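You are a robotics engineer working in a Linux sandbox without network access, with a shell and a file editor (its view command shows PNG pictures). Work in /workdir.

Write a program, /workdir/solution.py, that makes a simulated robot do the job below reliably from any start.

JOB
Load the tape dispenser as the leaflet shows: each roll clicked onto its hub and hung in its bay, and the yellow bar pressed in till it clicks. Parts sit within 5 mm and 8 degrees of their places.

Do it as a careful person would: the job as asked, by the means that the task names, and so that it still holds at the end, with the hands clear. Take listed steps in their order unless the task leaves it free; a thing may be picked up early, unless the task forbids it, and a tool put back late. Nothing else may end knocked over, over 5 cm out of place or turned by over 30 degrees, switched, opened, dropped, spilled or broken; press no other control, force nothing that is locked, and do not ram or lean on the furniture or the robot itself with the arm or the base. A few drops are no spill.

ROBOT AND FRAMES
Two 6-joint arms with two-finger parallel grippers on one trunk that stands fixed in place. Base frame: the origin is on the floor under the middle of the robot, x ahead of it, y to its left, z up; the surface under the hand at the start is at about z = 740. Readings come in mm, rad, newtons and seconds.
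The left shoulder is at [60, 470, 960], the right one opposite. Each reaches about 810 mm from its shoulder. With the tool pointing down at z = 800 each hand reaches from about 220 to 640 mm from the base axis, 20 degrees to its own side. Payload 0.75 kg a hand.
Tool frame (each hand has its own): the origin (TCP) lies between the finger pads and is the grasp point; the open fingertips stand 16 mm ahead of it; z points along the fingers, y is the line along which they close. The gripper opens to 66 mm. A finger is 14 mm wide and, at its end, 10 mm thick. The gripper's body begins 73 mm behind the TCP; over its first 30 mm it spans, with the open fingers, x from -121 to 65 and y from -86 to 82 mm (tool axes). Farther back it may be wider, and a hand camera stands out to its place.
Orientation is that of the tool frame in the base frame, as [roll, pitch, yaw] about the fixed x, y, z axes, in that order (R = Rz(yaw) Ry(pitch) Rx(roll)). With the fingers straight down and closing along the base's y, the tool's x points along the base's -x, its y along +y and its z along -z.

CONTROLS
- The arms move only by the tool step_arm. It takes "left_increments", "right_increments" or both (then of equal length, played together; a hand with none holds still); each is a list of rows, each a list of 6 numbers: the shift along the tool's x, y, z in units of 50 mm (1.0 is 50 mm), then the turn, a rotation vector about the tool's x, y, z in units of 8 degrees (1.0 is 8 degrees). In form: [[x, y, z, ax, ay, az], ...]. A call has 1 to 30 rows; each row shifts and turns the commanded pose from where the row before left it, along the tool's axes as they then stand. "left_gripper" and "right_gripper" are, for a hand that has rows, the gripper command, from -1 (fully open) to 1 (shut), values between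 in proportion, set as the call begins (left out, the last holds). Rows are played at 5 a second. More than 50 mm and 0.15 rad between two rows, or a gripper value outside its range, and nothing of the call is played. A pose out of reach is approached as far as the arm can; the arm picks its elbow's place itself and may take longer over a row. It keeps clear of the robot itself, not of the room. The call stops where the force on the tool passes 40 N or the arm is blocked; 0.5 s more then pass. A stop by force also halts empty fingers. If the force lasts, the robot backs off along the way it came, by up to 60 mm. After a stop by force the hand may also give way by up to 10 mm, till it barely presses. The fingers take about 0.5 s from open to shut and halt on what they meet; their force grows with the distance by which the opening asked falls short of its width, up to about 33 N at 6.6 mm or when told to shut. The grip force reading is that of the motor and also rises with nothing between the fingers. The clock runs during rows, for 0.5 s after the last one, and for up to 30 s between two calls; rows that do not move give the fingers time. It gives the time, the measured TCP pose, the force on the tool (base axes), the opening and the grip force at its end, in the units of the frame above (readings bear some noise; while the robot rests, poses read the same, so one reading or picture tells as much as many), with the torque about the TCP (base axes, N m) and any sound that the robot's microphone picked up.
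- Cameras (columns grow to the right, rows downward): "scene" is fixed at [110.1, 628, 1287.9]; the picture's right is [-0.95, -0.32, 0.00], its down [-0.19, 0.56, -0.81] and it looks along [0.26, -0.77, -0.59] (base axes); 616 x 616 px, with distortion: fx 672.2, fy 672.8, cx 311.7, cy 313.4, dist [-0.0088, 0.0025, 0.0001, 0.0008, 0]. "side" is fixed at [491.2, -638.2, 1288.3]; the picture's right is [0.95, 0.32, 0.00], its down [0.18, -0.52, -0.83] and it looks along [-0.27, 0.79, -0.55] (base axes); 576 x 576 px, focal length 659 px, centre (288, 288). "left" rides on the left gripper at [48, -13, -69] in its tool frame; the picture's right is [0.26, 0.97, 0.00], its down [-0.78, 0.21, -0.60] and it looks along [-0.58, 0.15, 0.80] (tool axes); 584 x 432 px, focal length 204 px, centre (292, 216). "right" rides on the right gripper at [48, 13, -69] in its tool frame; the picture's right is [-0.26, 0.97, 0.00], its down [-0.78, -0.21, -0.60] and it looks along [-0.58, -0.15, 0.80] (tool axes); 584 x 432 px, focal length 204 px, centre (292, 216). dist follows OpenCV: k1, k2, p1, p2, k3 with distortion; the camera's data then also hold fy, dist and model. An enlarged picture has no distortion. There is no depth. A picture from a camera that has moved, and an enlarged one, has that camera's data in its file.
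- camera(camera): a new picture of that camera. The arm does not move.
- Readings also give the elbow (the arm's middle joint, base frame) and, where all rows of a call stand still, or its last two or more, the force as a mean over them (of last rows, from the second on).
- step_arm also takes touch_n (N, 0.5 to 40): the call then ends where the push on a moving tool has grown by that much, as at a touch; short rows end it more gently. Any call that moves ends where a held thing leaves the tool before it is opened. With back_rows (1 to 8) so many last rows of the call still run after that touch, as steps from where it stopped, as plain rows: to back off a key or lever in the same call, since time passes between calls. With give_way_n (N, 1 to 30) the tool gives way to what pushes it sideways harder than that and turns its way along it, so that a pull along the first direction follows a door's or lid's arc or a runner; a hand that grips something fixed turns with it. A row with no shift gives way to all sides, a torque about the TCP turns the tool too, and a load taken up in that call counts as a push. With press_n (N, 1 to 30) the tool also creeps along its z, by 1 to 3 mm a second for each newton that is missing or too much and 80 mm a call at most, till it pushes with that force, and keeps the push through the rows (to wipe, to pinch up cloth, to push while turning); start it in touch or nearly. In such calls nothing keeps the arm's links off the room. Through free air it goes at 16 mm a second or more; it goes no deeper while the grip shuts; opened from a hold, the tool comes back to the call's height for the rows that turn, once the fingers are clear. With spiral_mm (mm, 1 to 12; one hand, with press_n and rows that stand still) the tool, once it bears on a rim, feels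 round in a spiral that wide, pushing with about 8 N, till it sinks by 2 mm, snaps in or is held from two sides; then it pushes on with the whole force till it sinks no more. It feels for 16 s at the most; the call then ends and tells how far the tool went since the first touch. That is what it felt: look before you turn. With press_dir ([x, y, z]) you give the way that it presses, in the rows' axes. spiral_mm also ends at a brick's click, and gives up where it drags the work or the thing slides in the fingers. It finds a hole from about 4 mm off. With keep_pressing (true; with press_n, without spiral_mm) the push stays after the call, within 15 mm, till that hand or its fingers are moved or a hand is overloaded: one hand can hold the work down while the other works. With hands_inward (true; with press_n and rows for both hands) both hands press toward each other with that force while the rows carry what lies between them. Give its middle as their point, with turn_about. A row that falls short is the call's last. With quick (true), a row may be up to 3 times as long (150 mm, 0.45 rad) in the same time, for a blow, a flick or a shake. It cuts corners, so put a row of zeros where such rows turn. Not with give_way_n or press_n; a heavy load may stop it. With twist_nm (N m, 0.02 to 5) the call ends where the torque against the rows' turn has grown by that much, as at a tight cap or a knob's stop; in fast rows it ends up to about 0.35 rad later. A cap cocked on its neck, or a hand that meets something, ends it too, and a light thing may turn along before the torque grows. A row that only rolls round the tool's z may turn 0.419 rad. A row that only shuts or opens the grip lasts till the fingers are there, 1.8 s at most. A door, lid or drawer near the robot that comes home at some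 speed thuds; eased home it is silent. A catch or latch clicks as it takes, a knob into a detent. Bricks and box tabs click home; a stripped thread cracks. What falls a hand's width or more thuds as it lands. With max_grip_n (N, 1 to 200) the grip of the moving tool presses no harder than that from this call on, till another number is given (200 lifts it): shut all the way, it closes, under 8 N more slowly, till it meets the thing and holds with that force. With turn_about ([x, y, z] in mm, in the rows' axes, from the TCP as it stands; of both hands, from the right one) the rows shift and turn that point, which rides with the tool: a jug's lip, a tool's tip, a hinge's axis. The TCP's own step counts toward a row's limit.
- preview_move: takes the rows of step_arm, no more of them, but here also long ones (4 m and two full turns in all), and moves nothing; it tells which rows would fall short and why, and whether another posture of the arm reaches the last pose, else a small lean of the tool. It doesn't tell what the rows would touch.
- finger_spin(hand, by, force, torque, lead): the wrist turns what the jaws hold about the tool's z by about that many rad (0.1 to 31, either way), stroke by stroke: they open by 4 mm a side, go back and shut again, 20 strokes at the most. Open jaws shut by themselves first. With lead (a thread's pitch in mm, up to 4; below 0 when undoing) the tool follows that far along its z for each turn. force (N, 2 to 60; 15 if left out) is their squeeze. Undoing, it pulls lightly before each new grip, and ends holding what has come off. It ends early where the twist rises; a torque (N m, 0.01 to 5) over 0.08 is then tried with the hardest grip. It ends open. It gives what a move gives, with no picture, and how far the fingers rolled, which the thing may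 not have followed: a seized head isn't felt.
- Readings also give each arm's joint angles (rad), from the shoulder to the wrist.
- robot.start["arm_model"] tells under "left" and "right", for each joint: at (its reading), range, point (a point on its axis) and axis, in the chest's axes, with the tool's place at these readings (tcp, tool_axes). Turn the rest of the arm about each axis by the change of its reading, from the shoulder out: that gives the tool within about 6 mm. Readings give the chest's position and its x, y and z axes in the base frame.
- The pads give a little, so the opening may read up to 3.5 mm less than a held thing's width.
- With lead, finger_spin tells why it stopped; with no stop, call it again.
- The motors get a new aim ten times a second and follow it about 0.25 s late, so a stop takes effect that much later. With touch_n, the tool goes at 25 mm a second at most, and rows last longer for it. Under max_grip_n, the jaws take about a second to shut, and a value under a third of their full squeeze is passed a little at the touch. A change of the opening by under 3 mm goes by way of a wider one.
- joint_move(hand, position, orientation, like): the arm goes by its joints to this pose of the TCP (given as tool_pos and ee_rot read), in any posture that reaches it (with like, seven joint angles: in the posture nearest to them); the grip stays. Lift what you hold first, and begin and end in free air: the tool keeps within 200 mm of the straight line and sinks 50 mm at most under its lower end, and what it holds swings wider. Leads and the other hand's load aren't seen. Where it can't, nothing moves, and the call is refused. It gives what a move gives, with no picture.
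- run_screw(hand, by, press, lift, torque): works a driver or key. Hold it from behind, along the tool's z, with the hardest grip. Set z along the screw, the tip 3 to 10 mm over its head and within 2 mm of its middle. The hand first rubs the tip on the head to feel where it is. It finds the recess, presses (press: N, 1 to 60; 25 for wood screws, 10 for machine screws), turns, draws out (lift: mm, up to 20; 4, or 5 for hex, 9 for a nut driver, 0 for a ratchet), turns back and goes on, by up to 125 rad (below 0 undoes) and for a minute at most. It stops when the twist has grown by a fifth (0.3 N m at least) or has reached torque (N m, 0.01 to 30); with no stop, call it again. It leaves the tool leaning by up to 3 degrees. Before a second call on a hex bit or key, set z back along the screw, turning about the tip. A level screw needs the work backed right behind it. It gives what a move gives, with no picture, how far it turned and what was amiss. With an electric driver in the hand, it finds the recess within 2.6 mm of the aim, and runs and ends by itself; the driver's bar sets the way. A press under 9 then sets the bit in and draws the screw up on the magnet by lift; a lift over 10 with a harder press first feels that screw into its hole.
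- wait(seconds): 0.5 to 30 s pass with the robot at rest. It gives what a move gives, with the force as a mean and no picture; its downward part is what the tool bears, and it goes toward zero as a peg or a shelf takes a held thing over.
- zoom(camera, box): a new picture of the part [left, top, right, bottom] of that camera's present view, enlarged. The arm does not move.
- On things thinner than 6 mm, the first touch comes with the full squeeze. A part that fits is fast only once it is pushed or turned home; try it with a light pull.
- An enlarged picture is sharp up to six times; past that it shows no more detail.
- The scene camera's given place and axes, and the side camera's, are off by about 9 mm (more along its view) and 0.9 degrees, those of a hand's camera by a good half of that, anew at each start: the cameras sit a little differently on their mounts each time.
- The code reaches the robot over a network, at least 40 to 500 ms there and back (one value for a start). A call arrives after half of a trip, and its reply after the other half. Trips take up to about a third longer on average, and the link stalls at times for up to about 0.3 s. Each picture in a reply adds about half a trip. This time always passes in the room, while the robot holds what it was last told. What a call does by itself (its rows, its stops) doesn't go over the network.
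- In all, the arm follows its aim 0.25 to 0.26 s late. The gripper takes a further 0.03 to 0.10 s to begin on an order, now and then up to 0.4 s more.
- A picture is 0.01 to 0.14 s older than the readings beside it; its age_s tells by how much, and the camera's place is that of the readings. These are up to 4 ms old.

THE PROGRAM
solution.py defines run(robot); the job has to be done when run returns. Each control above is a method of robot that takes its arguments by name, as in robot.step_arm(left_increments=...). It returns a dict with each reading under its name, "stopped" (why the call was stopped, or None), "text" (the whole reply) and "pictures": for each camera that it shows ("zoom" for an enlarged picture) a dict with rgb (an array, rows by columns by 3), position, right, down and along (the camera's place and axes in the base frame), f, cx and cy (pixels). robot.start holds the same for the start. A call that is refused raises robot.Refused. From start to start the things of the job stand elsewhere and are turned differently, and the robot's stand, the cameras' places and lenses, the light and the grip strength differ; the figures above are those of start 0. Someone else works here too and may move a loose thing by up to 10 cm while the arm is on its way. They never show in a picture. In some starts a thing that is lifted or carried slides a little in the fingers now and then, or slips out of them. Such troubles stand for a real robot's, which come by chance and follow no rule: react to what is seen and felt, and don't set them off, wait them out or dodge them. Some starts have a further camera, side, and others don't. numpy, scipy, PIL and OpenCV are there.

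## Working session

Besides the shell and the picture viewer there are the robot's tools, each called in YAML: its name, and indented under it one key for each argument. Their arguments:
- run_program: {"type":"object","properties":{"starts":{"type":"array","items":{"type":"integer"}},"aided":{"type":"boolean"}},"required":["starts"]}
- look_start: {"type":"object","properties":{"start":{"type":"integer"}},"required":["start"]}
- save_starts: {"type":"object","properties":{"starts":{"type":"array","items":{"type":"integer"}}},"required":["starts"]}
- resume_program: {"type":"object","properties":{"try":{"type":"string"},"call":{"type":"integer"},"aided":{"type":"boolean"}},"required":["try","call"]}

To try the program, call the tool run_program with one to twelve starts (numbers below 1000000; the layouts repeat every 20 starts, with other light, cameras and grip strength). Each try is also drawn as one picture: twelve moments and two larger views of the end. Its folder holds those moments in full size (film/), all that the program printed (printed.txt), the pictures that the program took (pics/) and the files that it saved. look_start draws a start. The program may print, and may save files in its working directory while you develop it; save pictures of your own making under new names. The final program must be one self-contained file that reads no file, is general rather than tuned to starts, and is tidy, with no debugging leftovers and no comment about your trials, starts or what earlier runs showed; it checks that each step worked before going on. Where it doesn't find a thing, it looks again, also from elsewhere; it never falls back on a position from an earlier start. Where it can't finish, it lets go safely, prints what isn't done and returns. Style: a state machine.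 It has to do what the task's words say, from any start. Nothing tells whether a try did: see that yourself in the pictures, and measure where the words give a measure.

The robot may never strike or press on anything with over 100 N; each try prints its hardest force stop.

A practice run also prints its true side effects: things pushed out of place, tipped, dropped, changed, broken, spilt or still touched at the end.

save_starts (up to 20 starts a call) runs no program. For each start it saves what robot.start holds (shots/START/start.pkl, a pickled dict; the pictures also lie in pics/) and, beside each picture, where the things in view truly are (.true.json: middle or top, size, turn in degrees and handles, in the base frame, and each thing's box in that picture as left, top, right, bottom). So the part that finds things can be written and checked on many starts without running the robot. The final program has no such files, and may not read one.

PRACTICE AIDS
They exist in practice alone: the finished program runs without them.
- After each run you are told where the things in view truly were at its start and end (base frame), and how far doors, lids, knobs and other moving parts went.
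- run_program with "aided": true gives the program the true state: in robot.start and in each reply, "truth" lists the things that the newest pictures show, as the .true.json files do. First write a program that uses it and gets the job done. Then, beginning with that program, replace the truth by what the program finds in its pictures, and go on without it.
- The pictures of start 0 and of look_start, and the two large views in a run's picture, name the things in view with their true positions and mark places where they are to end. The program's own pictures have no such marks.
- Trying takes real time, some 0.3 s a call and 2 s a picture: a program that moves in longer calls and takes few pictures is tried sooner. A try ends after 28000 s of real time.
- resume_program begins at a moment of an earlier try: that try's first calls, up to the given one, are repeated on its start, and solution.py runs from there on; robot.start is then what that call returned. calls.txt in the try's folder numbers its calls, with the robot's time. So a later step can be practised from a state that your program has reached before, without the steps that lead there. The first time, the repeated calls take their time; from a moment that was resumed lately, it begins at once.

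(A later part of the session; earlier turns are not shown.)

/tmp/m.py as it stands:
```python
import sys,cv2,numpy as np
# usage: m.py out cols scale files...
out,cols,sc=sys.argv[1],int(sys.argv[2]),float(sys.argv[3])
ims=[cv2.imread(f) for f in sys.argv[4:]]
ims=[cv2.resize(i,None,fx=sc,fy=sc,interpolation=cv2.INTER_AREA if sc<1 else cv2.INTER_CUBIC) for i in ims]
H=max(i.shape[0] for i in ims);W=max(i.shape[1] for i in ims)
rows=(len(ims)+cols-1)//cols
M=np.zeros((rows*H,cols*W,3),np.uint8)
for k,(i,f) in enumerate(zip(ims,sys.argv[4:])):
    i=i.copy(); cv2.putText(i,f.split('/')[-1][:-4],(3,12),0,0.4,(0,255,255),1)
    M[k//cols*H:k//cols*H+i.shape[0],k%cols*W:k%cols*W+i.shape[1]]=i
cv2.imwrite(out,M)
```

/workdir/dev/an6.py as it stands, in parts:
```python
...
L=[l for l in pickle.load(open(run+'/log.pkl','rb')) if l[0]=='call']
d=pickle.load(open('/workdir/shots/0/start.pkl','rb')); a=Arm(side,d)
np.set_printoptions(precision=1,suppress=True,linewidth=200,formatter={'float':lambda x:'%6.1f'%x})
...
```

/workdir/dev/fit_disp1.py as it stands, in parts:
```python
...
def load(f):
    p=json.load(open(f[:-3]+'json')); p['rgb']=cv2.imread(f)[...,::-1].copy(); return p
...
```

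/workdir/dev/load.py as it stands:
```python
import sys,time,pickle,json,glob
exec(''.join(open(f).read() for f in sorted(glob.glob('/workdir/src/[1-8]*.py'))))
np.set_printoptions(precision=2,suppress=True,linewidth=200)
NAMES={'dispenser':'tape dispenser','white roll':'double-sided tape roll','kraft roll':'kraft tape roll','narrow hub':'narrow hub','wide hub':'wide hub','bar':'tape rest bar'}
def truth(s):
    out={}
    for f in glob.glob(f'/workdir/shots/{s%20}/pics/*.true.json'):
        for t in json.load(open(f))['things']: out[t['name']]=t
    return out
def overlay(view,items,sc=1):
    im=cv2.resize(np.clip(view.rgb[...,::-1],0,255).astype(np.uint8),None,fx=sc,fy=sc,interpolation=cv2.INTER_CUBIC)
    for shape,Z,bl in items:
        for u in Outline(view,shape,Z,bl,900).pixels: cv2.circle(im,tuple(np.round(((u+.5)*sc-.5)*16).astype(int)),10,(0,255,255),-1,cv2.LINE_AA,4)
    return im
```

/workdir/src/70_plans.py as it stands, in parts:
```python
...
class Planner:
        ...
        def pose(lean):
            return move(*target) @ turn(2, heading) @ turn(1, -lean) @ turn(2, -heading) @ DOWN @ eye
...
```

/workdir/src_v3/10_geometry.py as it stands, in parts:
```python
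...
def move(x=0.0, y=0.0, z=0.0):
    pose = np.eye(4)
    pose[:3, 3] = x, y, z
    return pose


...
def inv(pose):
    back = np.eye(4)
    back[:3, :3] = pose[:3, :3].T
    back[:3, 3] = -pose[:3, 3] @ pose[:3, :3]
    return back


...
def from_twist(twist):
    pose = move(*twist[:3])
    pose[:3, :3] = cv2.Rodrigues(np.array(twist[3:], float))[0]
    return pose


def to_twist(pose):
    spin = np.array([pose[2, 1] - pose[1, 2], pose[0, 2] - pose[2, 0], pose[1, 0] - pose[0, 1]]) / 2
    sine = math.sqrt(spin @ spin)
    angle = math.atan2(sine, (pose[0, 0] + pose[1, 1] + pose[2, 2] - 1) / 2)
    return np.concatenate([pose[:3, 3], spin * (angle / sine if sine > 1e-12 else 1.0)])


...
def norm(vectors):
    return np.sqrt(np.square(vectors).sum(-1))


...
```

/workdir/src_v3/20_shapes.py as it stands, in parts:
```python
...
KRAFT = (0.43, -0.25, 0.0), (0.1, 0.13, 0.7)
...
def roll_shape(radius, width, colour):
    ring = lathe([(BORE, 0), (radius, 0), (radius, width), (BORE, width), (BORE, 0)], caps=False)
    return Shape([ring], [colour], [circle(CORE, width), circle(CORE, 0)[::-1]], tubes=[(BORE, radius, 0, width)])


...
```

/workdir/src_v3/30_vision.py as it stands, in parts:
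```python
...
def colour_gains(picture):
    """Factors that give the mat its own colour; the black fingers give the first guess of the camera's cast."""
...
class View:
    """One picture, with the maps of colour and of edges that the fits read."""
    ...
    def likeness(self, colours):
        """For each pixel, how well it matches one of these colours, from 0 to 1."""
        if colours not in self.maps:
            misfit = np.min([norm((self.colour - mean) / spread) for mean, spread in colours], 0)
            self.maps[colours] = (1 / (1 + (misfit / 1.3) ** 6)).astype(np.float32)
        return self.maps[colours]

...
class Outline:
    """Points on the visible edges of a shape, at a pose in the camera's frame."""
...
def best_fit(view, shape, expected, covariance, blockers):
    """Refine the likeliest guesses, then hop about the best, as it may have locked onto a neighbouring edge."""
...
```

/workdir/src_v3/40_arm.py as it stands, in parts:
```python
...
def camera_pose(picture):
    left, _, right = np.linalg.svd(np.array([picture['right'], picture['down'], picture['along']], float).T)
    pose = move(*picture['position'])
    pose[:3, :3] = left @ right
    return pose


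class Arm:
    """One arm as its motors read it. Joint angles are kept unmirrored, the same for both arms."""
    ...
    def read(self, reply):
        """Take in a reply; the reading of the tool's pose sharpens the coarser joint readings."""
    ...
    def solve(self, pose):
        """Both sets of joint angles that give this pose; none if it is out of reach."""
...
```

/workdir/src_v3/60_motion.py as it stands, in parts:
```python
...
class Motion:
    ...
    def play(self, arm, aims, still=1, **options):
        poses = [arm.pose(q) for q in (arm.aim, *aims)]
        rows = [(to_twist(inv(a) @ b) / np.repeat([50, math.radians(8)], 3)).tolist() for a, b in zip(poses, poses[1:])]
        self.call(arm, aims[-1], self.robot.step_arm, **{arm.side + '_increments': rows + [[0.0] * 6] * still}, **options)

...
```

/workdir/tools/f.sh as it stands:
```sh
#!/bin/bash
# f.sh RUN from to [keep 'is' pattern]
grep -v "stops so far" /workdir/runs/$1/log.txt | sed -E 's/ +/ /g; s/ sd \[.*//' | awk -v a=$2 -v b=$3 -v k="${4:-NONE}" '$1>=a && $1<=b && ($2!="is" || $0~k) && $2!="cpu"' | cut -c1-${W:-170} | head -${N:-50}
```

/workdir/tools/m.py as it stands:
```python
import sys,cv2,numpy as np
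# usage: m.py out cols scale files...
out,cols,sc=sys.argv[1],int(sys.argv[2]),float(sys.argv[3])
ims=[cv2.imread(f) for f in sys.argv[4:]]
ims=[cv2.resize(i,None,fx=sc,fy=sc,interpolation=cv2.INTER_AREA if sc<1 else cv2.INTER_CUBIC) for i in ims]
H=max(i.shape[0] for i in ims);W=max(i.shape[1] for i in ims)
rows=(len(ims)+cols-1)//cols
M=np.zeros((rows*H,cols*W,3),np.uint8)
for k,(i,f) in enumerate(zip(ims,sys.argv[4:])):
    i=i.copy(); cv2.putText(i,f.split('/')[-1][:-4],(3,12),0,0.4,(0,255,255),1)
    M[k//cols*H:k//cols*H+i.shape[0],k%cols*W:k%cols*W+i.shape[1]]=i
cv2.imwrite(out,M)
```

```bash
cd /workdir; N=40 W=150 tools/f.sh 029_start6 315 337 'bar' | grep -vE "plan 0.[89].* [03] \[|track r (white|dis)|fit e"; echo ...; N=70 W=130 tools/f.sh 029_start6 345 440 'bar' | grep -E "STATE|press|is bar|!|track . bar|plan|grip"
```

```text
315 step r [ -0.1 -0.3 -13.5] miss [-0.3 -0.4 0.3 0. -0.1 0. ] F [1.5 1.3 1.7] 30.0
316 grip r 0 -> 10.8
317 step r [ 0. 0. 17.5] miss [-0.9 -0.1 -5.4 -0.1 0.3 0. ] F [ 2.4 1.2 -4.7] 10.8
318 step r [ 0.9 0.1 22.9] miss [-1.2 -0.2 -2.2 -0.2 0.5 0. ] F [ 1. 0.6 -5. ] 10.8
319 ! step_arm None ['heard: pop']
319 step r [ 1.2 0.2 19.7] miss [ 0.7 0.2 2.8 0.1 -0.2 0. ] F [ 0.4 0.5 -3. ] 0.0
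319 SETBACK pick the kraft reel slipped from the right hand
319 is bar None [380.8 -29.8 806.5] [ -0. 0. -91.3] truth ([383.0, -30.0, 807.0], -91.0, 0)
319 STATE recover
320 ! step_arm stopped in row 1 (right hand): the held thing left the tool; the commanded pose is now the measured one ['stopped in row 1 (right hand)
320 SETBACK recover the left arm was stopped: stopped in row 1 (right hand): the held thing left the tool; the commanded pose is now the measured one
320 is bar None [380.8 -29.8 806.5] [ -0. 0. -91.3] truth ([383.0, -30.0, 807.0], -91.0, 0)
320 STATE recover
321 grip l 23.7 -> 23.6
322 grip r 13.0 -> 13.1
323 step r [ 0. 0. 16.2] miss [-1. -0.1 -3.8 -0.3 0.6 0. ] F [-4.6 -2.1 -2.5] 13.1
323 is bar None [380.8 -29.8 806.5] [ -0. 0. -91.3] truth ([383.0, -30.0, 807.0], -91.0, 0)
323 STATE survey
325 travel r 2 calls [0.81, 0.37, 0.98, 0.0, 1.63, 0.8] miss [ 2.6 -17.9 -6.6 -1.4 0.5 0.1] tool [ 396.1 -118.3 1095.4]
331 detect r kraft reel True [ 564. -178.4 799. ] [-0. -0. -0.]
332 track r bar True e0.78 c0.37 sh1.00 [-0.1 0.3 -0.8 -0.7 -1.4 0.1]
332 is bar None [381.2 -29.4 806. ] [ -0.7 -1.4 -91.1] truth ([383.0, -30.0, 807.0], -91.0, 0)
332 STATE examine
334 travel r 2 calls [0.52, 0.54, 1.01, 0.01, 1.38, 0.51] miss [-6. 4.8 0.9 3.3 -1.3 -1.3] tool [ 535.2 -200.5 993.5]
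336 examine r kraft reel True [ 564. -180.1 799. ] [-0. -0. -0.]
336 is bar None [381.3 -29.4 805.7] [ -0.7 -1.4 -91.1] truth ([383.0, -30.0, 807.0], -91.0, 0)
336 STATE press_bar
336 plan 1.00 r0 [-0.01, 2.54]
337 grip r 2.0 -> 2.2
...
350 press [384.3 -26.7 834.9] F [-0.8 -0.4 6.7]
351 press [384.3 -26.8 834.9] F [-2.9 -3.7 7.8]
352 press [384.3 -26.9 834.8] F [ 4.6 5.8 12.3]
353 press [384.5 -26.7 834.7] F [ 1.3 1.8 14.8]
354 press [384.5 -26.7 834.7] F [-3.1 -3.8 17.1]
355 press [384.5 -26.7 834.7] F [ 3.5 3.1 22. ]
356 press [384.5 -26.8 834.6] F [-1.6 -0.2 21.2]
357 press [384.4 -26.5 834.4] F [ 4.4 6.1 29.8]
358 press [384.4 -26.6 834.5] F [-0.9 -1.9 27.5]
359 press [384.1 -27.2 835.2] F [-2.4 -3.8 -1.5]
364 track r bar True e0.71 c0.15 sh0.99 [ 0.2 -0.8 0.5 -0.8 1.4 0.2]
364 is bar None [380.9 -29.7 805.7] [ -1.7 0.8 -90.9] truth ([383.0, -30.0, 807.0], -91.0, 0)
364 STATE press_bar
364 plan 0.96 r3 [0.13, -0.58]
365 grip r 2.0 -> 2.2
368 track r bar True e0.81 c0.41 sh0.93 [ 0.1 0.6 0.6 0.8 -0.9 -0.2]
372 track r bar True e0.83 c0.46 sh0.80 [-0.1 0.3 -0. 0.5 0.1 0.1]
376 press [383.1 11.2 835.9] F [ 4.6 4. 10. ]
377 press [383.1 11.2 836. ] F [-5. -5.3 6.9]
378 press [383.2 11.1 835.9] F [-4.3 -3.9 9.8]
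379 press [383.1 11.1 835.8] F [ 3.8 3.3 14.1]
380 press [383.2 11.1 835.7] F [ 1.7 1.1 16.9]
381 press [383.2 11.1 835.8] F [-0.9 0.3 20.2]
382 press [383.2 11.2 835.7] F [ 4.5 5. 24.8]
383 press [383.2 11.2 835.7] F [-4.2 -4.4 23.9]
384 press [383.3 11.2 835.5] F [ 5.1 7.8 33.4]
385 press [382.9 10.7 836.2] F [-2.8 -4.9 -0.5]
390 track r bar True e0.83 c0.45 sh0.90 [ 0.3 -0.2 0.1 -0.2 -0.6 -0.1]
390 is bar None [380.8 -29.7 806.2] [ -1. -0.5 -91.2] truth ([383.0, -30.0, 807.0], -91.0, 0)
390 STATE press_bar
390 plan 1.00 r0 [0.0, -3.8]
391 grip r 2.0 -> 2.2
394 track r bar True e0.78 c0.36 sh0.81 [-0.1 -0. -0.2 0.3 -0.2 0. ]
398 track r bar True e0.76 c0.26 sh0.41 [ 0.2 0.4 -1.5 -0.2 -0.7 -0.1]
402 press [382.5 -66.1 835.8] F [2.7 2.6 9. ]
403 press [382.4 -66.2 835.8] F [-4.7 -5.2 6.4]
404 press [382.4 -66.3 835.8] F [ 1.8 2.6 10.4]
405 press [382.4 -66.2 835.7] F [-1.8 -3.7 15.3]
406 press [382.4 -66.3 835.7] F [-1.9 -0.2 17. ]
```

```bash
cd /workdir; grep -E "heard|SETB" runs/029_start6/log.txt | cut -c1-90; echo; grep -E "heard|SETB|STATE (pick|hand|hang|set|press)|plan .*w[0-9]" runs/029_start34/log.txt | sed -E 's/ +/ /g' | cut -c1-100 | awk '/STATE/{printf "%s:%s ", $1,$3; next} {print}'; grep -l "slipped" runs/*/printed.txt
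```

```text
83   ! step_arm None ['heard: snap']
141   ! step_arm None ['heard: snap']
268   ! step_arm None ['heard: snap']
287 SETBACK pick the kraft reel slipped from the right hand
288 SETBACK recover the left arm was stopped: stopped in row 1 (right hand): the held thin
319   ! step_arm None ['heard: pop']
319 SETBACK pick the kraft reel slipped from the right hand
320 SETBACK recover the left arm was stopped: stopped in row 1 (right hand): the held thin
449   ! step_arm None ['heard: snap']

53:pick 53 plan 0.27 lw18 0 [3.96, 0.31, 3.27, 0.01, -0.34, -0.32]
75 SETBACK pick the left hand does not get to its place
144 SETBACK examine the left arm cannot reach that far
167:pick 167 plan 0.32 lw18 0 [1.49, 0.38, 3.94, 0.0, -0.13, 0.01]
190:set_bar 206 ! step_arm None ['heard: snap']
207 ! step_arm None ['heard: pop']
213:press_bar 225 ! step_arm None ['heard: snap']
231:pick 231 plan 1.00 lw11 0 [0.15, 0.0, 3.86, 0.0, 0.0, 0.0]
247:set_roll 267:press_roll 279 ! step_arm None ['heard: snap']
285:pick 285 plan 0.88 lw12 3 [0.01, 2.53, 0.0, 0.0, 0.0]
301:hand_over 302 ! joint_move None ['heard: thud']
302 SETBACK hand_over the white reel slipped from the left hand
323:pick 323 plan 0.87 lw12 0 [-0.0, -1.76, 0.0, 0.0, 0.0]
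339:hand_over 362:hang_reel 403:pick 403 plan 0.99 rw13 0 [-0.21, -0.0, -1.23, 0.0, 0.0, 0.0]
419:set_roll 441:press_roll 453 ! step_arm None ['heard: snap']
459:pick 459 plan 0.87 rw12 3 [0.13, -2.52, 0.0, 0.0, 0.0]
472 SETBACK pick the kraft reel slipped from the right hand
473 SETBACK recover the left arm was stopped: stopped in row 1 (right hand): the held thing left the
490:pick 490 plan 0.87 rw12 0 [-0.12, 0.64, 0.0, 0.0, 0.0]
504 SETBACK pick the kraft reel slipped from the right hand
505 SETBACK recover the left arm was stopped: stopped in row 1 (right hand): the held thing left the
542:pick 542 plan -0.02 rw37 0 [1.29, -0.53, -4.0, 0.0, 0.0, 0.0]
542 plan 0.77 rw12 0 [0.02, 2.25, 0.0, 0.0, 0.0]
562 SETBACK pick the kraft reel slipped from the right hand
563 SETBACK recover the left arm was stopped: stopped in row 2 (right hand): the held thing left the
592:pick 592 plan 0.86 rw12 3 [0.13, -0.73, 0.0, 0.0, 0.0]
611:hand_over 630:hang_reel runs/017_start3/printed.txt
runs/018_start3/printed.txt
runs/019_start15/printed.txt
runs/019_start8/printed.txt
runs/022_start15/printed.txt
runs/025_start20/printed.txt
runs/029_start34/printed.txt
runs/029_start6/printed.txt
```

```bash
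cd /workdir; python - <<'E'
import pickle,glob,numpy as np,sys
sys.path.insert(0,'.')
for r in ['029_start6','029_start34']:
    L=pickle.load(open(f'runs/{r}/log.pkl','rb'))
    for side in('left','right'):
        prev=None;out=[]
        for e in L:
            if e[0]!='call' or side+'_opening' not in e[4]: continue
            o,f=e[4][side+'_opening'],e[4][side+'_gripper_force']
            if f>8 or (prev and prev[1]>8):
                if not prev or abs(o-prev[0])>0.7 or abs(f-prev[1])>2: out.append('%d:%.1f/%.0f'%(e[1],o,f))
            prev=(o,f)
        print(r,side,' '.join(out))
E
```

```text
029_start6 left 104:10.4/28 124:23.3/0 158:10.7/29 178:23.6/0 449:37.7/28 486:50.4/0
029_start6 right 34:21.9/28 45:35.0/0 63:16.8/28 85:30.1/0 177:25.6/28 211:38.8/0 228:12.9/28 250:25.9/0 285:10.5/28 287:0.0/22 290:12.8/0 316:10.8/28 319:0.0/22 322:13.1/0 427:10.3/28 450:23.7/0
029_start34 left 185:16.7/33 208:29.8/0 242:10.5/33 262:23.5/0 296:10.5/33 302:0.0/26 303:13.1/0 334:10.6/32 358:23.4/0 625:37.5/33 662:50.8/0
029_start34 right 357:25.5/32 397:38.4/0 414:12.8/33 436:25.6/0 470:10.4/34 472:0.0/26 475:13.2/0 501:10.6/33 504:0.0/26 507:13.1/0 555:10.5/33 562:0.0/26 565:12.8/0 603:10.7/33 626:23.4/0
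```

```bash
cd /workdir; cat > dev/an8.py <<'E'
exec(open('/workdir/dev/load.py').read())
import sys
for r in sys.argv[1:]:
    L=pickle.load(open(f'/workdir/runs/{r}/log.pkl','rb')); out=[]
    for e in L:
        if e[0]=='fit' and e[9] and e[7]:
            d=to_twist(inv(e[4])@e[6])
            if norm(d[:3])>3.2 or norm(d[3:5])>0.09: out.append('%d %s %s'%(e[1],e[3],np.round(d*[1,1,1,57,57,57]).astype(int).tolist()))
    print(r,'; '.join(out))
E
python dev/an8.py $(cd runs; ls -d 029* 025*) | cut -c1-420
```

```text
025_start11 
025_start12 137 white reel [-1, 7, -1, 1, 0, 1]; 141 white reel [3, 3, 2, 1, 0, 0]; 159 white reel [-3, -4, -2, -2, 0, 0]
025_start16 180 white reel [10, -1, 4, 1, -1, -1]; 323 kraft reel [2, 1, -4, 1, 0, 0]
025_start20 136 white reel [2, 1, 3, 1, 1, 0]; 140 white reel [-1, 3, 1, 0, 0, 0]; 158 white reel [1, -5, -3, -3, -1, 0]; 198 white reel [3, 1, 0, 1, -2, 0]
025_start21 139 white reel [-6, -11, -1, -1, 2, -2]; 288 kraft reel [2, 3, -1, 3, -2, 0]
025_start22 171 white reel [3, -9, 3, -2, -2, -1]; 182 white reel [0, 3, 2, 1, 0, 0]; 192 white reel [0, -4, -2, -2, 0, 0]; 299 kraft reel [3, 2, 2, 0, 0, 0]
025_start24 165 white reel [-10, 19, 4, 0, 2, 2]; 177 white reel [1, 4, 3, 2, -1, 0]; 188 white reel [-2, 1, 4, 1, -1, 0]
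025_start6 
029_start27 81 white roll [0, 0, -8, -1, 0, 0]; 139 white reel [3, 3, 2, 1, -2, 0]; 151 white reel [1, 2, 5, 3, 0, 0]; 158 white reel [2, -7, -3, -2, 0, 0]; 162 white reel [4, -1, -6, -1, -1, 0]
029_start28 139 white reel [-9, -24, -5, -3, 2, -3]
029_start29 137 white reel [10, 2, 0, 2, 0, 1]
029_start30 171 white reel [2, -2, -1, -3, 0, 0]; 194 white reel [-4, 2, 2, 0, -1, 0]
029_start31 149 white reel [0, 3, 4, 2, 0, 0]
029_start32 139 white reel [1, 8, 1, 1, 2, 1]
029_start33 136 white reel [-12, -1, 4, -4, 1, 1]; 158 white reel [1, 0, -4, 0, 0, 0]; 286 kraft reel [2, -1, 2, -1, -2, 0]
029_start34 
029_start35 138 white reel [-10, 10, 9, 0, 1, 2]
029_start6 
```

```bash
cd /workdir; for r in 017_start3 018_start3 019_start15 019_start8 022_start15 025_start20; do echo $r $(grep -E "SETBACK.*slipped" runs/$r/log.txt | cut -c1-70 | tr '\n' ';'); done; python - <<'E'
import pickle,numpy as np
for r,a,b in [('029_start6',284,288),('029_start6',316,320),('029_start34',296,303),('029_start34',470,473),('029_start34',501,505),('029_start34',555,563),('029_start34',603,609)]:
    L=pickle.load(open(f'/workdir/runs/{r}/log.pkl','rb'))
    s='left' if a==296 else 'right'
    print(r,' '.join('%d:t%.1f z%.0f o%.1f'%(e[1],e[4]['time'],e[4][s+'_tool_pos'][2],e[4][s+'_opening']) for e in L if e[0]=='call' and a<=e[1]<=b and 'time' in e[4]))
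E
ls runs/029_start6/pics | sed -n 1,400p | tr '\n' ' ' | cut -c1-100; grep -n "^28[5-9]\|^278\|^282" runs/029_start6/calls.txt; ls runs/029_start6/ov | tr '\n' ' ' | cut -c300-700
```

```text
017_start3 229 SETBACK set_roll the kraft roll slipped from the right hand;
018_start3 34 SETBACK pick_bar the bar slipped from the left hand;
019_start15 47 SETBACK pick_bar the bar slipped from the left hand;
019_start8 208 SETBACK pick_roll the kraft roll slipped from the right hand;
022_start15 136 SETBACK pick the white reel slipped from the left hand;
025_start20 301 SETBACK pick the kraft reel slipped from the right hand;
029_start6 284:t601.5 z838 o29.8 285:t603.0 z836 o10.5 286:t605.1 z851 o10.5 287:t606.7 z872 o0.0 288:t607.7 z872 o0.0
029_start6 316:t690.9 z838 o10.8 317:t692.8 z850 o10.8 318:t694.3 z870 o10.8 319:t695.9 z893 o0.0 320:t696.9 z893 o0.0
029_start34 296:t681.5 z825 o10.5 297:t683.5 z838 o10.5 298:t685.0 z859 o10.5 299:t686.5 z879 o10.5 300:t688.0 z895 o10.5 302:t697.5 z946 o0.0 303:t699.0 z946 o13.1
029_start34 470:t1004.8 z835 o10.4 471:t1006.7 z848 o10.4 472:t1008.1 z871 o0.0 473:t1009.0 z872 o0.0
029_start34 501:t1089.5 z836 o10.6 502:t1091.4 z851 o10.6 503:t1092.8 z870 o10.6 504:t1094.3 z892 o0.0 505:t1095.1 z892 o0.0
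029_start34 555:t1250.5 z815 o10.5 556:t1252.2 z814 o10.5 557:t1253.7 z814 o10.5 558:t1254.9 z814 o10.5 559:t1256.4 z827 o10.5 560:t1257.8 z846 o10.5 561:t1259.3 z869 o10.5 562:t1260.8 z889 o0.0 563:t1261.8 z889 o0.0
029_start34 603:t1379.1 z806 o10.7 604:t1380.7 z806 o10.7 605:t1381.9 z806 o10.7 606:t1383.2 z806 o10.7 607:t1384.6 z814 o10.7 608:t1386.2 z842 o10.7 609:t1387.7 z857 o10.7
000_left.json 000_left.png 000_right.json 000_right.png 000_scene.json 000_scene.png 000_side.json 0
278:278 588.6 s zoom
282:282 596.0 s zoom
285:285 603.0 s step_arm
286:286 605.1 s step_arm
287:287 606.7 s step_arm
288:288 607.7 s step_arm
289:289 609.4 s step_arm
.jpg 188.jpg 191.jpg 217.jpg 221.jpg 225.jpg 233.jpg 237.jpg 240.jpg 249.jpg 255.jpg 259.jpg 263.jpg 274.jpg 278.jpg 282.jpg 296.jpg 297.jpg 298.jpg 299.jpg 300.jpg 301.jpg 305.jpg 309.jpg 313.jpg 327.jpg 328.jpg 329.jpg 330.jpg 331.jpg 332.jpg 336.jpg 340.jpg 344.jpg 364.jpg 368.jpg 372.jpg 390.jpg 394.jpg 398.jpg 416.jpg 420.jpg 424.jpg 432.jpg 437.jpg 442.jpg 446.jpg 454.jpg 460.jpg 464.jpg 466.
```

```bash
cd /workdir; grep -E "^(43[0-9]|44[0-9]) .*track" runs/029_start6/log.txt | cut -c1-120;  grep -E "^(301|339|611) .*track" runs/029_start34/log.txt | cut -c1-120; python tools/m.py /tmp/a.png 3 0.75 runs/029_start6/ov/432.jpg runs/029_start6/ov/442.jpg runs/029_start6/ov/446.jpg runs/029_start34/ov/301.jpg runs/029_start34/ov/611.jpg runs/029_start34/ov/621.jpg
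```

```text
432   track r kraft reel True e0.69 c0.44 sh0.74 [-0.1  0.3  0.8  0.3  0.1  0. ] sd [0.1 0.1 0.1 0.1 0.1 0.5]
437   track r kraft reel True e0.61 c0.46 sh0.73 [ 0.9  0.1  0.1 -0.3 -0.2  0. ] sd [0.1 0.1 0.  0.1 0.1 0.5]
442   track l kraft reel True e0.81 c0.68 sh0.88 [ 1.2 -1.6 -1.  -0.4 -1.  -0.4] sd [0.1 0.2 0.1 0.1 0.1 3.1]
446   track l kraft reel True e0.78 c0.66 sh0.87 [ 0.8 -0.6 -0.7 -0.3 -0.5 -0.7] sd [0.1 0.1 0.1 0.1 0.1 1.7]
301   track l white reel True e0.77 c0.64 sh0.60 [0.2 0.2 0.5 0.5 0.1 0. ] sd [0.1 0.1 0.1 0.2 0.1 0.5]
339   track l white reel True e0.81 c0.72 sh0.65 [ 0.1 -0.   0.9 -0.1 -0.1 -0. ] sd [0.1 0.1 0.1 0.2 0.2 0.6]
611   track r kraft reel True e0.77 c0.59 sh0.72 [ 0.1 -0.3  0.2 -0.4  0.1  0. ] sd [0.  0.1 0.1 0.1 0.1 0.5][ WARN:0@0.050] global loadsave.cpp:275 findDecoder imread_('runs/029_start34/ov/621.jpg'): can't open/read file: check file path/integrity
Traceback (most recent call last):
  File "/workdir/tools/m.py", line 5, in <module>
    ims=[cv2.resize(i,None,fx=sc,fy=sc,interpolation=cv2.INTER_AREA if sc<1 else cv2.INTER_CUBIC) for i in ims]
         ~~~~~~~~~~^^^^^^^^^^^^^^^^^^^^^^^^^^^^^^^^^^^^^^^^^^^^^^^^^^^^^^^^^^^^^^^^^^^^^^^^^^^^^^
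cv2.error: OpenCV(4.12.0) /io/opencv/modules/imgproc/src/resize.cpp:4208: error: (-215:Assertion failed) !ssize.empty() in function 'resize'
```

View /tmp/a.png

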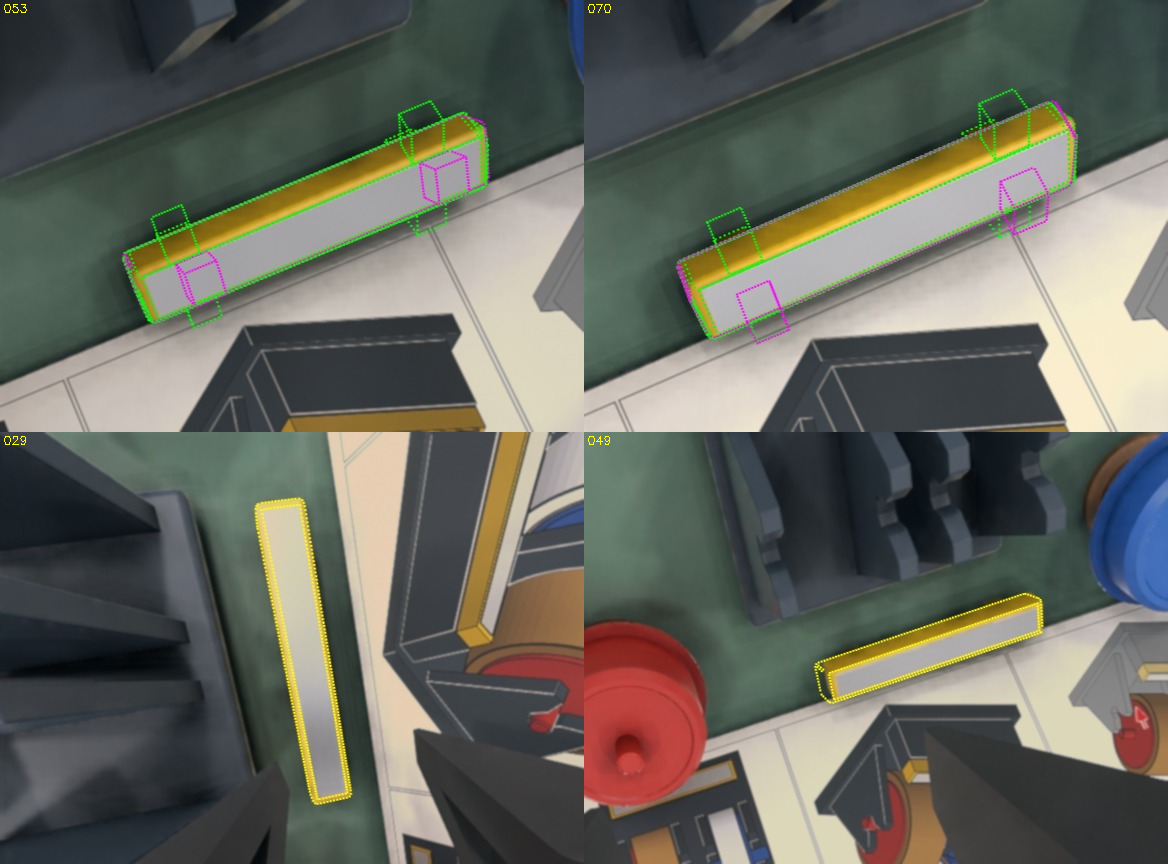

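```bash
cd /workdir; python tools/m.py /tmp/b.png 3 0.7 runs/029_start6/ov/432.jpg runs/029_start6/ov/442.jpg runs/029_start6/ov/446.jpg runs/029_start34/ov/301.jpg runs/029_start34/ov/611.jpg runs/029_start34/ov/$(grep -E "^62[0-9] .*track l" runs/029_start34/log.txt | tail -1 | cut -d' ' -f1).jpg
```

```text
(no output)
```

View /tmp/b.png

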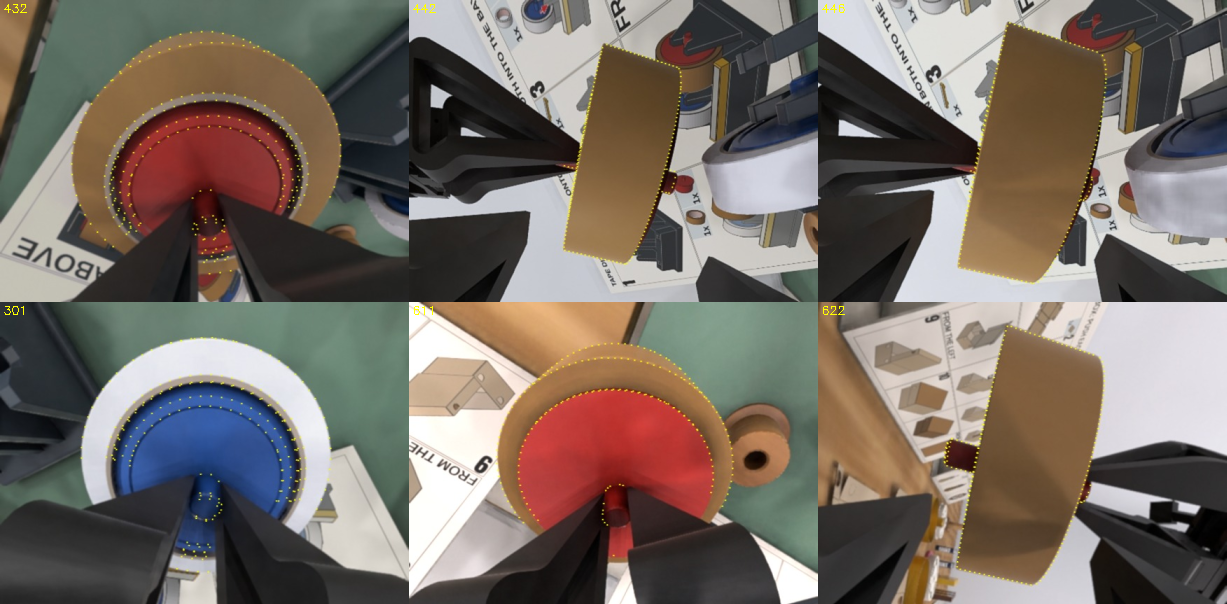

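```bash
cd /workdir; grep -E "STATE|SETB|detect|examine|kraft roll|  fit " runs/029_start34/log.txt | awk '$1>=44 && $1<=167' | sed -E 's/ +/ /g; s/ sd \[.*//' | grep -v " is " | cut -c1-110 | awk '/STATE/{printf "%s:%s ", $1,$3; next} / fit /{printf "[%s %s %s] ", $3,$4,$5; next} {print}'; N=14 W=130 tools/f.sh 029_start34 60 75; python tools/m.py /tmp/c.png 4 0.55 runs/029_start34/ov/{010,031,045,052}.jpg
```

```text
[e0.73 c0.76 sh0.52] [e0.71 c0.74 sh0.55] 45 detect l kraft roll True [ 496.8 -272.7 857.8] [-170.1 65. 10.2]
46:examine [e0.63 c0.65 sh1.00] 52 examine r kraft roll True [ 511.3 -304.8 860.8] [-167. 70.3 13.1]
53:pick 75 SETBACK pick the left hand does not get to its place
75:recover 81:survey [e0.30 c-0.10 sh0.68] [e0.87 c-0.88 sh0.36] 91 track r kraft roll False e0.87 c-0.88 sh0.36 [ 4.6 -6.5 -7.1 -1.1 13.1 -0. ]
[e0.81 c0.07 sh1.00] [e0.81 c0.07 sh1.00] 93 detect r kraft roll False 
94:survey [e0.19 c0.06 sh0.76] [e0.47 c-0.42 sh0.77] 104 track l kraft roll False e0.47 c-0.42 sh0.77 [ -3.3 -6.6 -13.1 -0.8 9.7 -0. ]
104 detect l kraft roll False 
105:survey [e0.15 c0.14 sh1.00] [e0.75 c-0.78 sh0.93] 114 track r kraft roll False e0.75 c-0.78 sh0.93 [ -2.1 -5.2 -17.7 -0.7 7.7 -0. ]
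[e0.83 c0.03 sh1.00] [e0.82 c0.08 sh1.00] [e0.52 c-0.44 sh0.81] 117 detect r kraft roll False 
118:survey [e0.41 c0.40 sh0.62] [e0.74 c0.79 sh0.86] [e0.71 c0.75 sh0.60] 130 detect l kraft roll True [ 527.6 -365.9 783.3] [17.5 64. 18.9]
131:examine [e0.83 c0.38 sh1.00] [e0.65 c0.47 sh1.00] [e0.62 c0.24 sh1.00] [e0.79 c0.41 sh1.00] 137 examine r bar True [553.5 -6.1 753. ] [-0.1 -0. 88.9]
138:examine [e0.32 c0.32 sh1.00] 142 examine r kraft roll False 
144 SETBACK examine the left arm cannot reach that far
144:recover 146:survey [e0.13 c0.04 sh0.85] [e0.82 c-0.78 sh0.31] 154 track r kraft roll False e0.82 c-0.78 sh0.31 [ 5.3 14.7 29.9 -1.1 -7. 0. ]
[e0.81 c0.13 sh1.00] [e0.81 c0.12 sh1.00] [e0.81 c0.13 sh1.00] 157 detect r kraft roll True [ 390.3 -222.8 758. ] [-0.1 0. 0.1]
158:examine [e0.81 c0.13 sh1.00] 162 examine r kraft roll True [ 393.4 -218.3 758. ] [0. 0. 0.1]
162:examine [e0.83 c0.37 sh1.00] [e0.64 c0.49 sh1.00] [e0.61 c0.27 sh1.00] [e0.78 c0.47 sh1.00] 166 examine r bar True [553.9 -6. 753. ] [-0.1 -0. 88.9]
167:pick 60 step l [ 0.1 1.6 -14.5] miss [-0.8 0.4 -2.5 0.1 0.1 -0.2] F [-2.1 0.6 2.3] 35.8
61 step l [ 0.9 1.3 -12. ] miss [-0.3 -0. -0.7 0.1 0.1 -0.1] F [ 0.3 -1.1 2.4] 35.8
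62 step l [ 0.4 1.7 -13.8] miss [ 0.3 1.1 -0.6 0.1 0.3 -0. ] F [-2.3 1.1 2.5] 35.8
63 track l bar True e0.85 c0.59 sh0.83 [-0.2 0.8 0.1 -0.1 0.4 -0. ]
64 step l [ -0.5 -0.6 -12.8] miss [0.6 1.5 0.4 0.2 0.1 0.3] F [0.8 0.5 2.1] 35.8
65 step l [ -1.1 -2. -13.2] miss [ 3.6 1.9 2.2 -0.1 -0.5 0.4] F [2. 0.6 3.7] 35.8
66 step l [-3.6 -1.9 -2.2] miss [ 1.3 3.3 -2.1 0.3 0.3 0. ] F [-2.8 3.4 3.2] 35.8
67 step l [-1.3 -3.3 2.1] miss [ 1.7 3.3 -2. 0.3 0.2 0. ] F [0.2 2.6 0.7] 35.8
68 step l [-1.7 -3.3 2. ] miss [ 1.4 3.3 -1.8 0.4 0.3 -0. ] F [-3.3 5.2 0.5] 35.8
69 step l [-1.4 -3.3 1.8] miss [ 3.2 3.1 -1.8 0. -0.3 0.5] F [11.4 -4.8 -1. ] 35.8
70 step l [-3.2 -3.1 1.8] miss [ 3.1 3.2 -1.6 0. -0.3 0.5] F [ 1.4 1.1 -0.9] 35.8
71 step l [-3.1 -3.2 1.6] miss [ 3. 3.1 -1.6 0. -0.3 0.4] F [ 2.6 0.4 -1.4] 35.8
72 step l [-3. -3.1 1.6] miss [ 3. 3.1 -1.5 0. -0.3 0.4] F [ 1.4 1. -1.9] 35.8
73 step l [-3. -3.1 1.5] miss [2.2 2.4 0.8 0.1 0.2 0.2] F [-5.1 6.7 -0.2] 35.8
```

View /tmp/c.png

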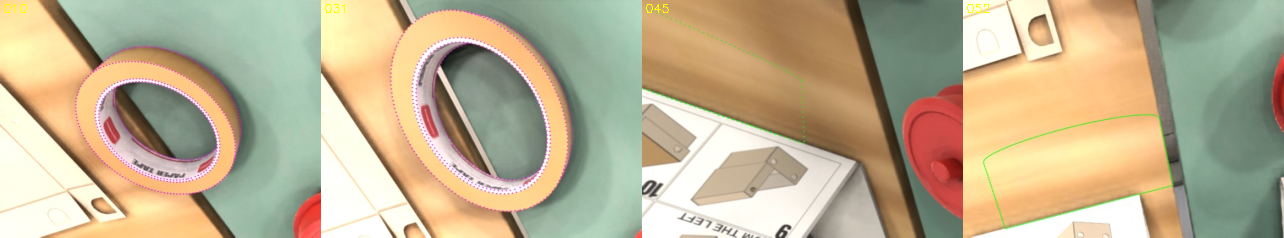

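```bash
cd /workdir; cat dev/load.py dev/ck.py; ls runs/029_start34/pics | sed -n 9,40p | tr '\n' ' '; cat > dev/an9.py <<'E'
exec(open('/workdir/dev/load.py').read())
import sys
r,side,a,b=sys.argv[1],sys.argv[2],int(sys.argv[3]),int(sys.argv[4])
L=pickle.load(open(f'/workdir/runs/{r}/log.pkl','rb'))
d=pickle.load(open('/workdir/shots/0/start.pkl','rb')); arm=Arm(side,d); aim=None; q0=None
for e in L:
    if e[0]!='call' or side+'_opening' not in e[4]: continue
    k=e[3]; arm.read(e[4])
    if e[2]=='joint_move' and k['hand']==side: aim=np.delete(k['like'],2)*arm.signs
    if e[2]=='step_arm' and side+'_increments' in k and aim is not None:
        T=arm.pose(aim)
        for row in k[side+'_increments']: T=T@from_twist(np.array(row)*np.repeat([50,math.radians(8)],3))
        aim=min(arm.solve(T),key=lambda q:np.abs(q-aim).sum())
    if a<=e[1]<=b and e[2]=='step_arm': print(e[1],'dq',np.round((arm.q-q0)*1e3).astype(int),'aim-q',np.round((aim-arm.q)*1e3).astype(int),arm.force)
    q0=arm.q
print(arm.q)
E
python dev/an9.py 029_start34 left 60 75
```

```text
import sys,time,pickle,json,glob
exec(''.join(open(f).read() for f in sorted(glob.glob('/workdir/src/[1-8]*.py'))))
np.set_printoptions(precision=2,suppress=True,linewidth=200)
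NAMES={'dispenser':'tape dispenser','white roll':'double-sided tape roll','kraft roll':'kraft tape roll','narrow hub':'narrow hub','wide hub':'wide hub','bar':'tape rest bar'}
def truth(s):
    out={}
    for f in glob.glob(f'/workdir/shots/{s%20}/pics/*.true.json'):
        for t in json.load(open(f))['things']: out[t['name']]=t
    return out
def overlay(view,items,sc=1):
    im=cv2.resize(np.clip(view.rgb[...,::-1],0,255).astype(np.uint8),None,fx=sc,fy=sc,interpolation=cv2.INTER_CUBIC)
    for shape,Z,bl in items:
        for u in Outline(view,shape,Z,bl,900).pixels: cv2.circle(im,tuple(np.round(((u+.5)*sc-.5)*16).astype(int)),10,(0,255,255),-1,cv2.LINE_AA,4)
    return im
exec(open('/workdir/dev/fake.py').read())
import zlib,io
class Upk(pickle.Unpickler):
    def persistent_load(s,k): return None if k=='robot' else globals()[k]
def load(p): return Upk(io.BytesIO(zlib.decompress(open(p,'rb').read()))).load()[1]
006_right.json 006_right.png 007_zoom.json 007_zoom.png 009_zoom.json 009_zoom.png 010_zoom.json 010_zoom.png 012_zoom.json 012_zoom.png 013_zoom.json 013_zoom.png 015_zoom.json 015_zoom.png 016_zoom.json 016_zoom.png 022_left.json 022_left.png 023_zoom.json 023_zoom.png 024_zoom.json 024_zoom.png 026_zoom.json 026_zoom.png 027_zoom.json 027_zoom.png 028_zoom.json 028_zoom.png 035_right.json 035_right.png 036_zoom.json 036_zoom.png 60 dq [  1  15  29  -5 -41  14] aim-q [  4 -11  -7   2  -1  -4] [-2.1  0.6  2.3]
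61 dq [  1  14  17  -2 -34   6] aim-q [  4 -11  -4   1  -5  -2] [ 0.3 -1.1  2.4]
62 dq [  4  18  15  -5 -31   9] aim-q [  2 -13   1   3 -12  -2] [-2.3  1.1  2.5]
64 dq [  0  17   9  -2 -28   2] aim-q [-4 -9 -3 -3 -8  6] [0.8 0.5 2.1]
65 dq [  1  18   6  -3 -39  10] aim-q [-7 -6 -3 -7  0  7] [2.  0.6 3.7]
66 dq [ 2  8 -5 -7 14  9] aim-q [-11 -12  -4  -2  -8  -1] [-2.8  3.4  3.2]
67 dq [ 0  0  0  1 -2  0] aim-q [-13 -29   1  -1 -12  -7] [0.2 2.6 0.7]
68 dq [ 0  0 -1  0  3  0] aim-q [-15 -32   4  -4 -17  -8] [-3.3  5.2  0.5]
69 dq [  0  -2   7   1 -19  -5] aim-q [-16 -33  -1  -6  -1  -4] [11.4 -4.8 -1. ]
70 dq [ 0 -1  2  0 -1  1] aim-q [-17 -22 -17  -7   7   2] [ 1.4  1.1 -0.9]
71 dq [ 0  0 -1  0  1  0] aim-q [-17 -22 -19  -8   9   2] [ 2.6  0.4 -1.4]
72 dq [0 0 0 0 0 0] aim-q [-17 -22 -21  -9  11   3] [ 1.4  1.  -1.9]
73 dq [ 0  0 -9 -3 17  1] aim-q [-17 -22 -14  -7  -3   2] [-5.1  6.7 -0.2]
74 dq [  0   0  12   0 -16   6] aim-q [-18 -23  -8  -4   5  -3] [ 8.  -3.7  0.4]
75 dq [ 0 -1 -7  1 13 -5] aim-q [-17 -22 -17  -8   0  -5] [0.  3.3 0.1]
[-0.24 -0.26  1.76  0.    1.62 -0.24]
```

```bash
cd /workdir; cat > dev/an10.py <<'E'
exec(open('/workdir/dev/load.py').read())
def pic(r,n):
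    f=glob.glob(f'/workdir/runs/{r}/pics/{n:03d}_*.json')[0]; d=json.load(open(f)); d['rgb']=cv2.imread(f[:-5]+'.png')[...,::-1]; return d
E
python - <<'E'
exec(open('/workdir/dev/an10.py').read())
r='029_start34'
w=pic(r,6); print({k:v for k,v in w.items() if k!='rgb'}); g=colour_gains(w); print(g)
z=pic(r,13); v=View(z,g)
sh=roll_shape(51,36,KRAFT); Z=inv(camera_pose(z))@move(390,-220,740)
f=best_fit(v,sh,Z,np.diag([20,20,20,.06,.06,.001])**2,[]); print(f.edge,f.colour)
o=Outline(v,sh,f.pose,[],900); L=v.likeness((KRAFT,))
px=np.vstack([o.pixels+s for s in o.beside]).round().astype(int); ins=np.hstack(o.inside)
print('in',L[px[ins,1],px[ins,0]].mean(),'out',L[px[~ins,1],px[~ins,0]].mean())
print(np.percentile(v.colour[px[ins,1],px[ins,0]],[10,30,50,70,90],axis=0))
cv2.imwrite('/tmp/d.png',np.hstack([z['rgb'][...,::-1],cv2.cvtColor((L*255).astype(np.uint8),cv2.COLOR_GRAY2BGR)]))
E
```

```text
{'position': [291.0, -53.1, 1144.5], 'right': [0.2348, 0.9551, 0.181], 'down': [0.7026, -0.2955, 0.6473], 'along': [0.6717, -0.0248, -0.7404], 'f': 203.6, 'cx': 292.0, 'cy': 216.0, 'age_s': 0.044}
[1.91 1.75 1.71]
0.80124307 0.05721306036505641
in 0.41935477 out 0.36238584
[[ 0.3  -0.31  0.28]
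 [ 0.31 -0.28  0.64]
 [ 0.44 -0.24  0.72]
 [ 0.47  0.05  0.95]
 [ 0.48  0.12  1.04]]
```

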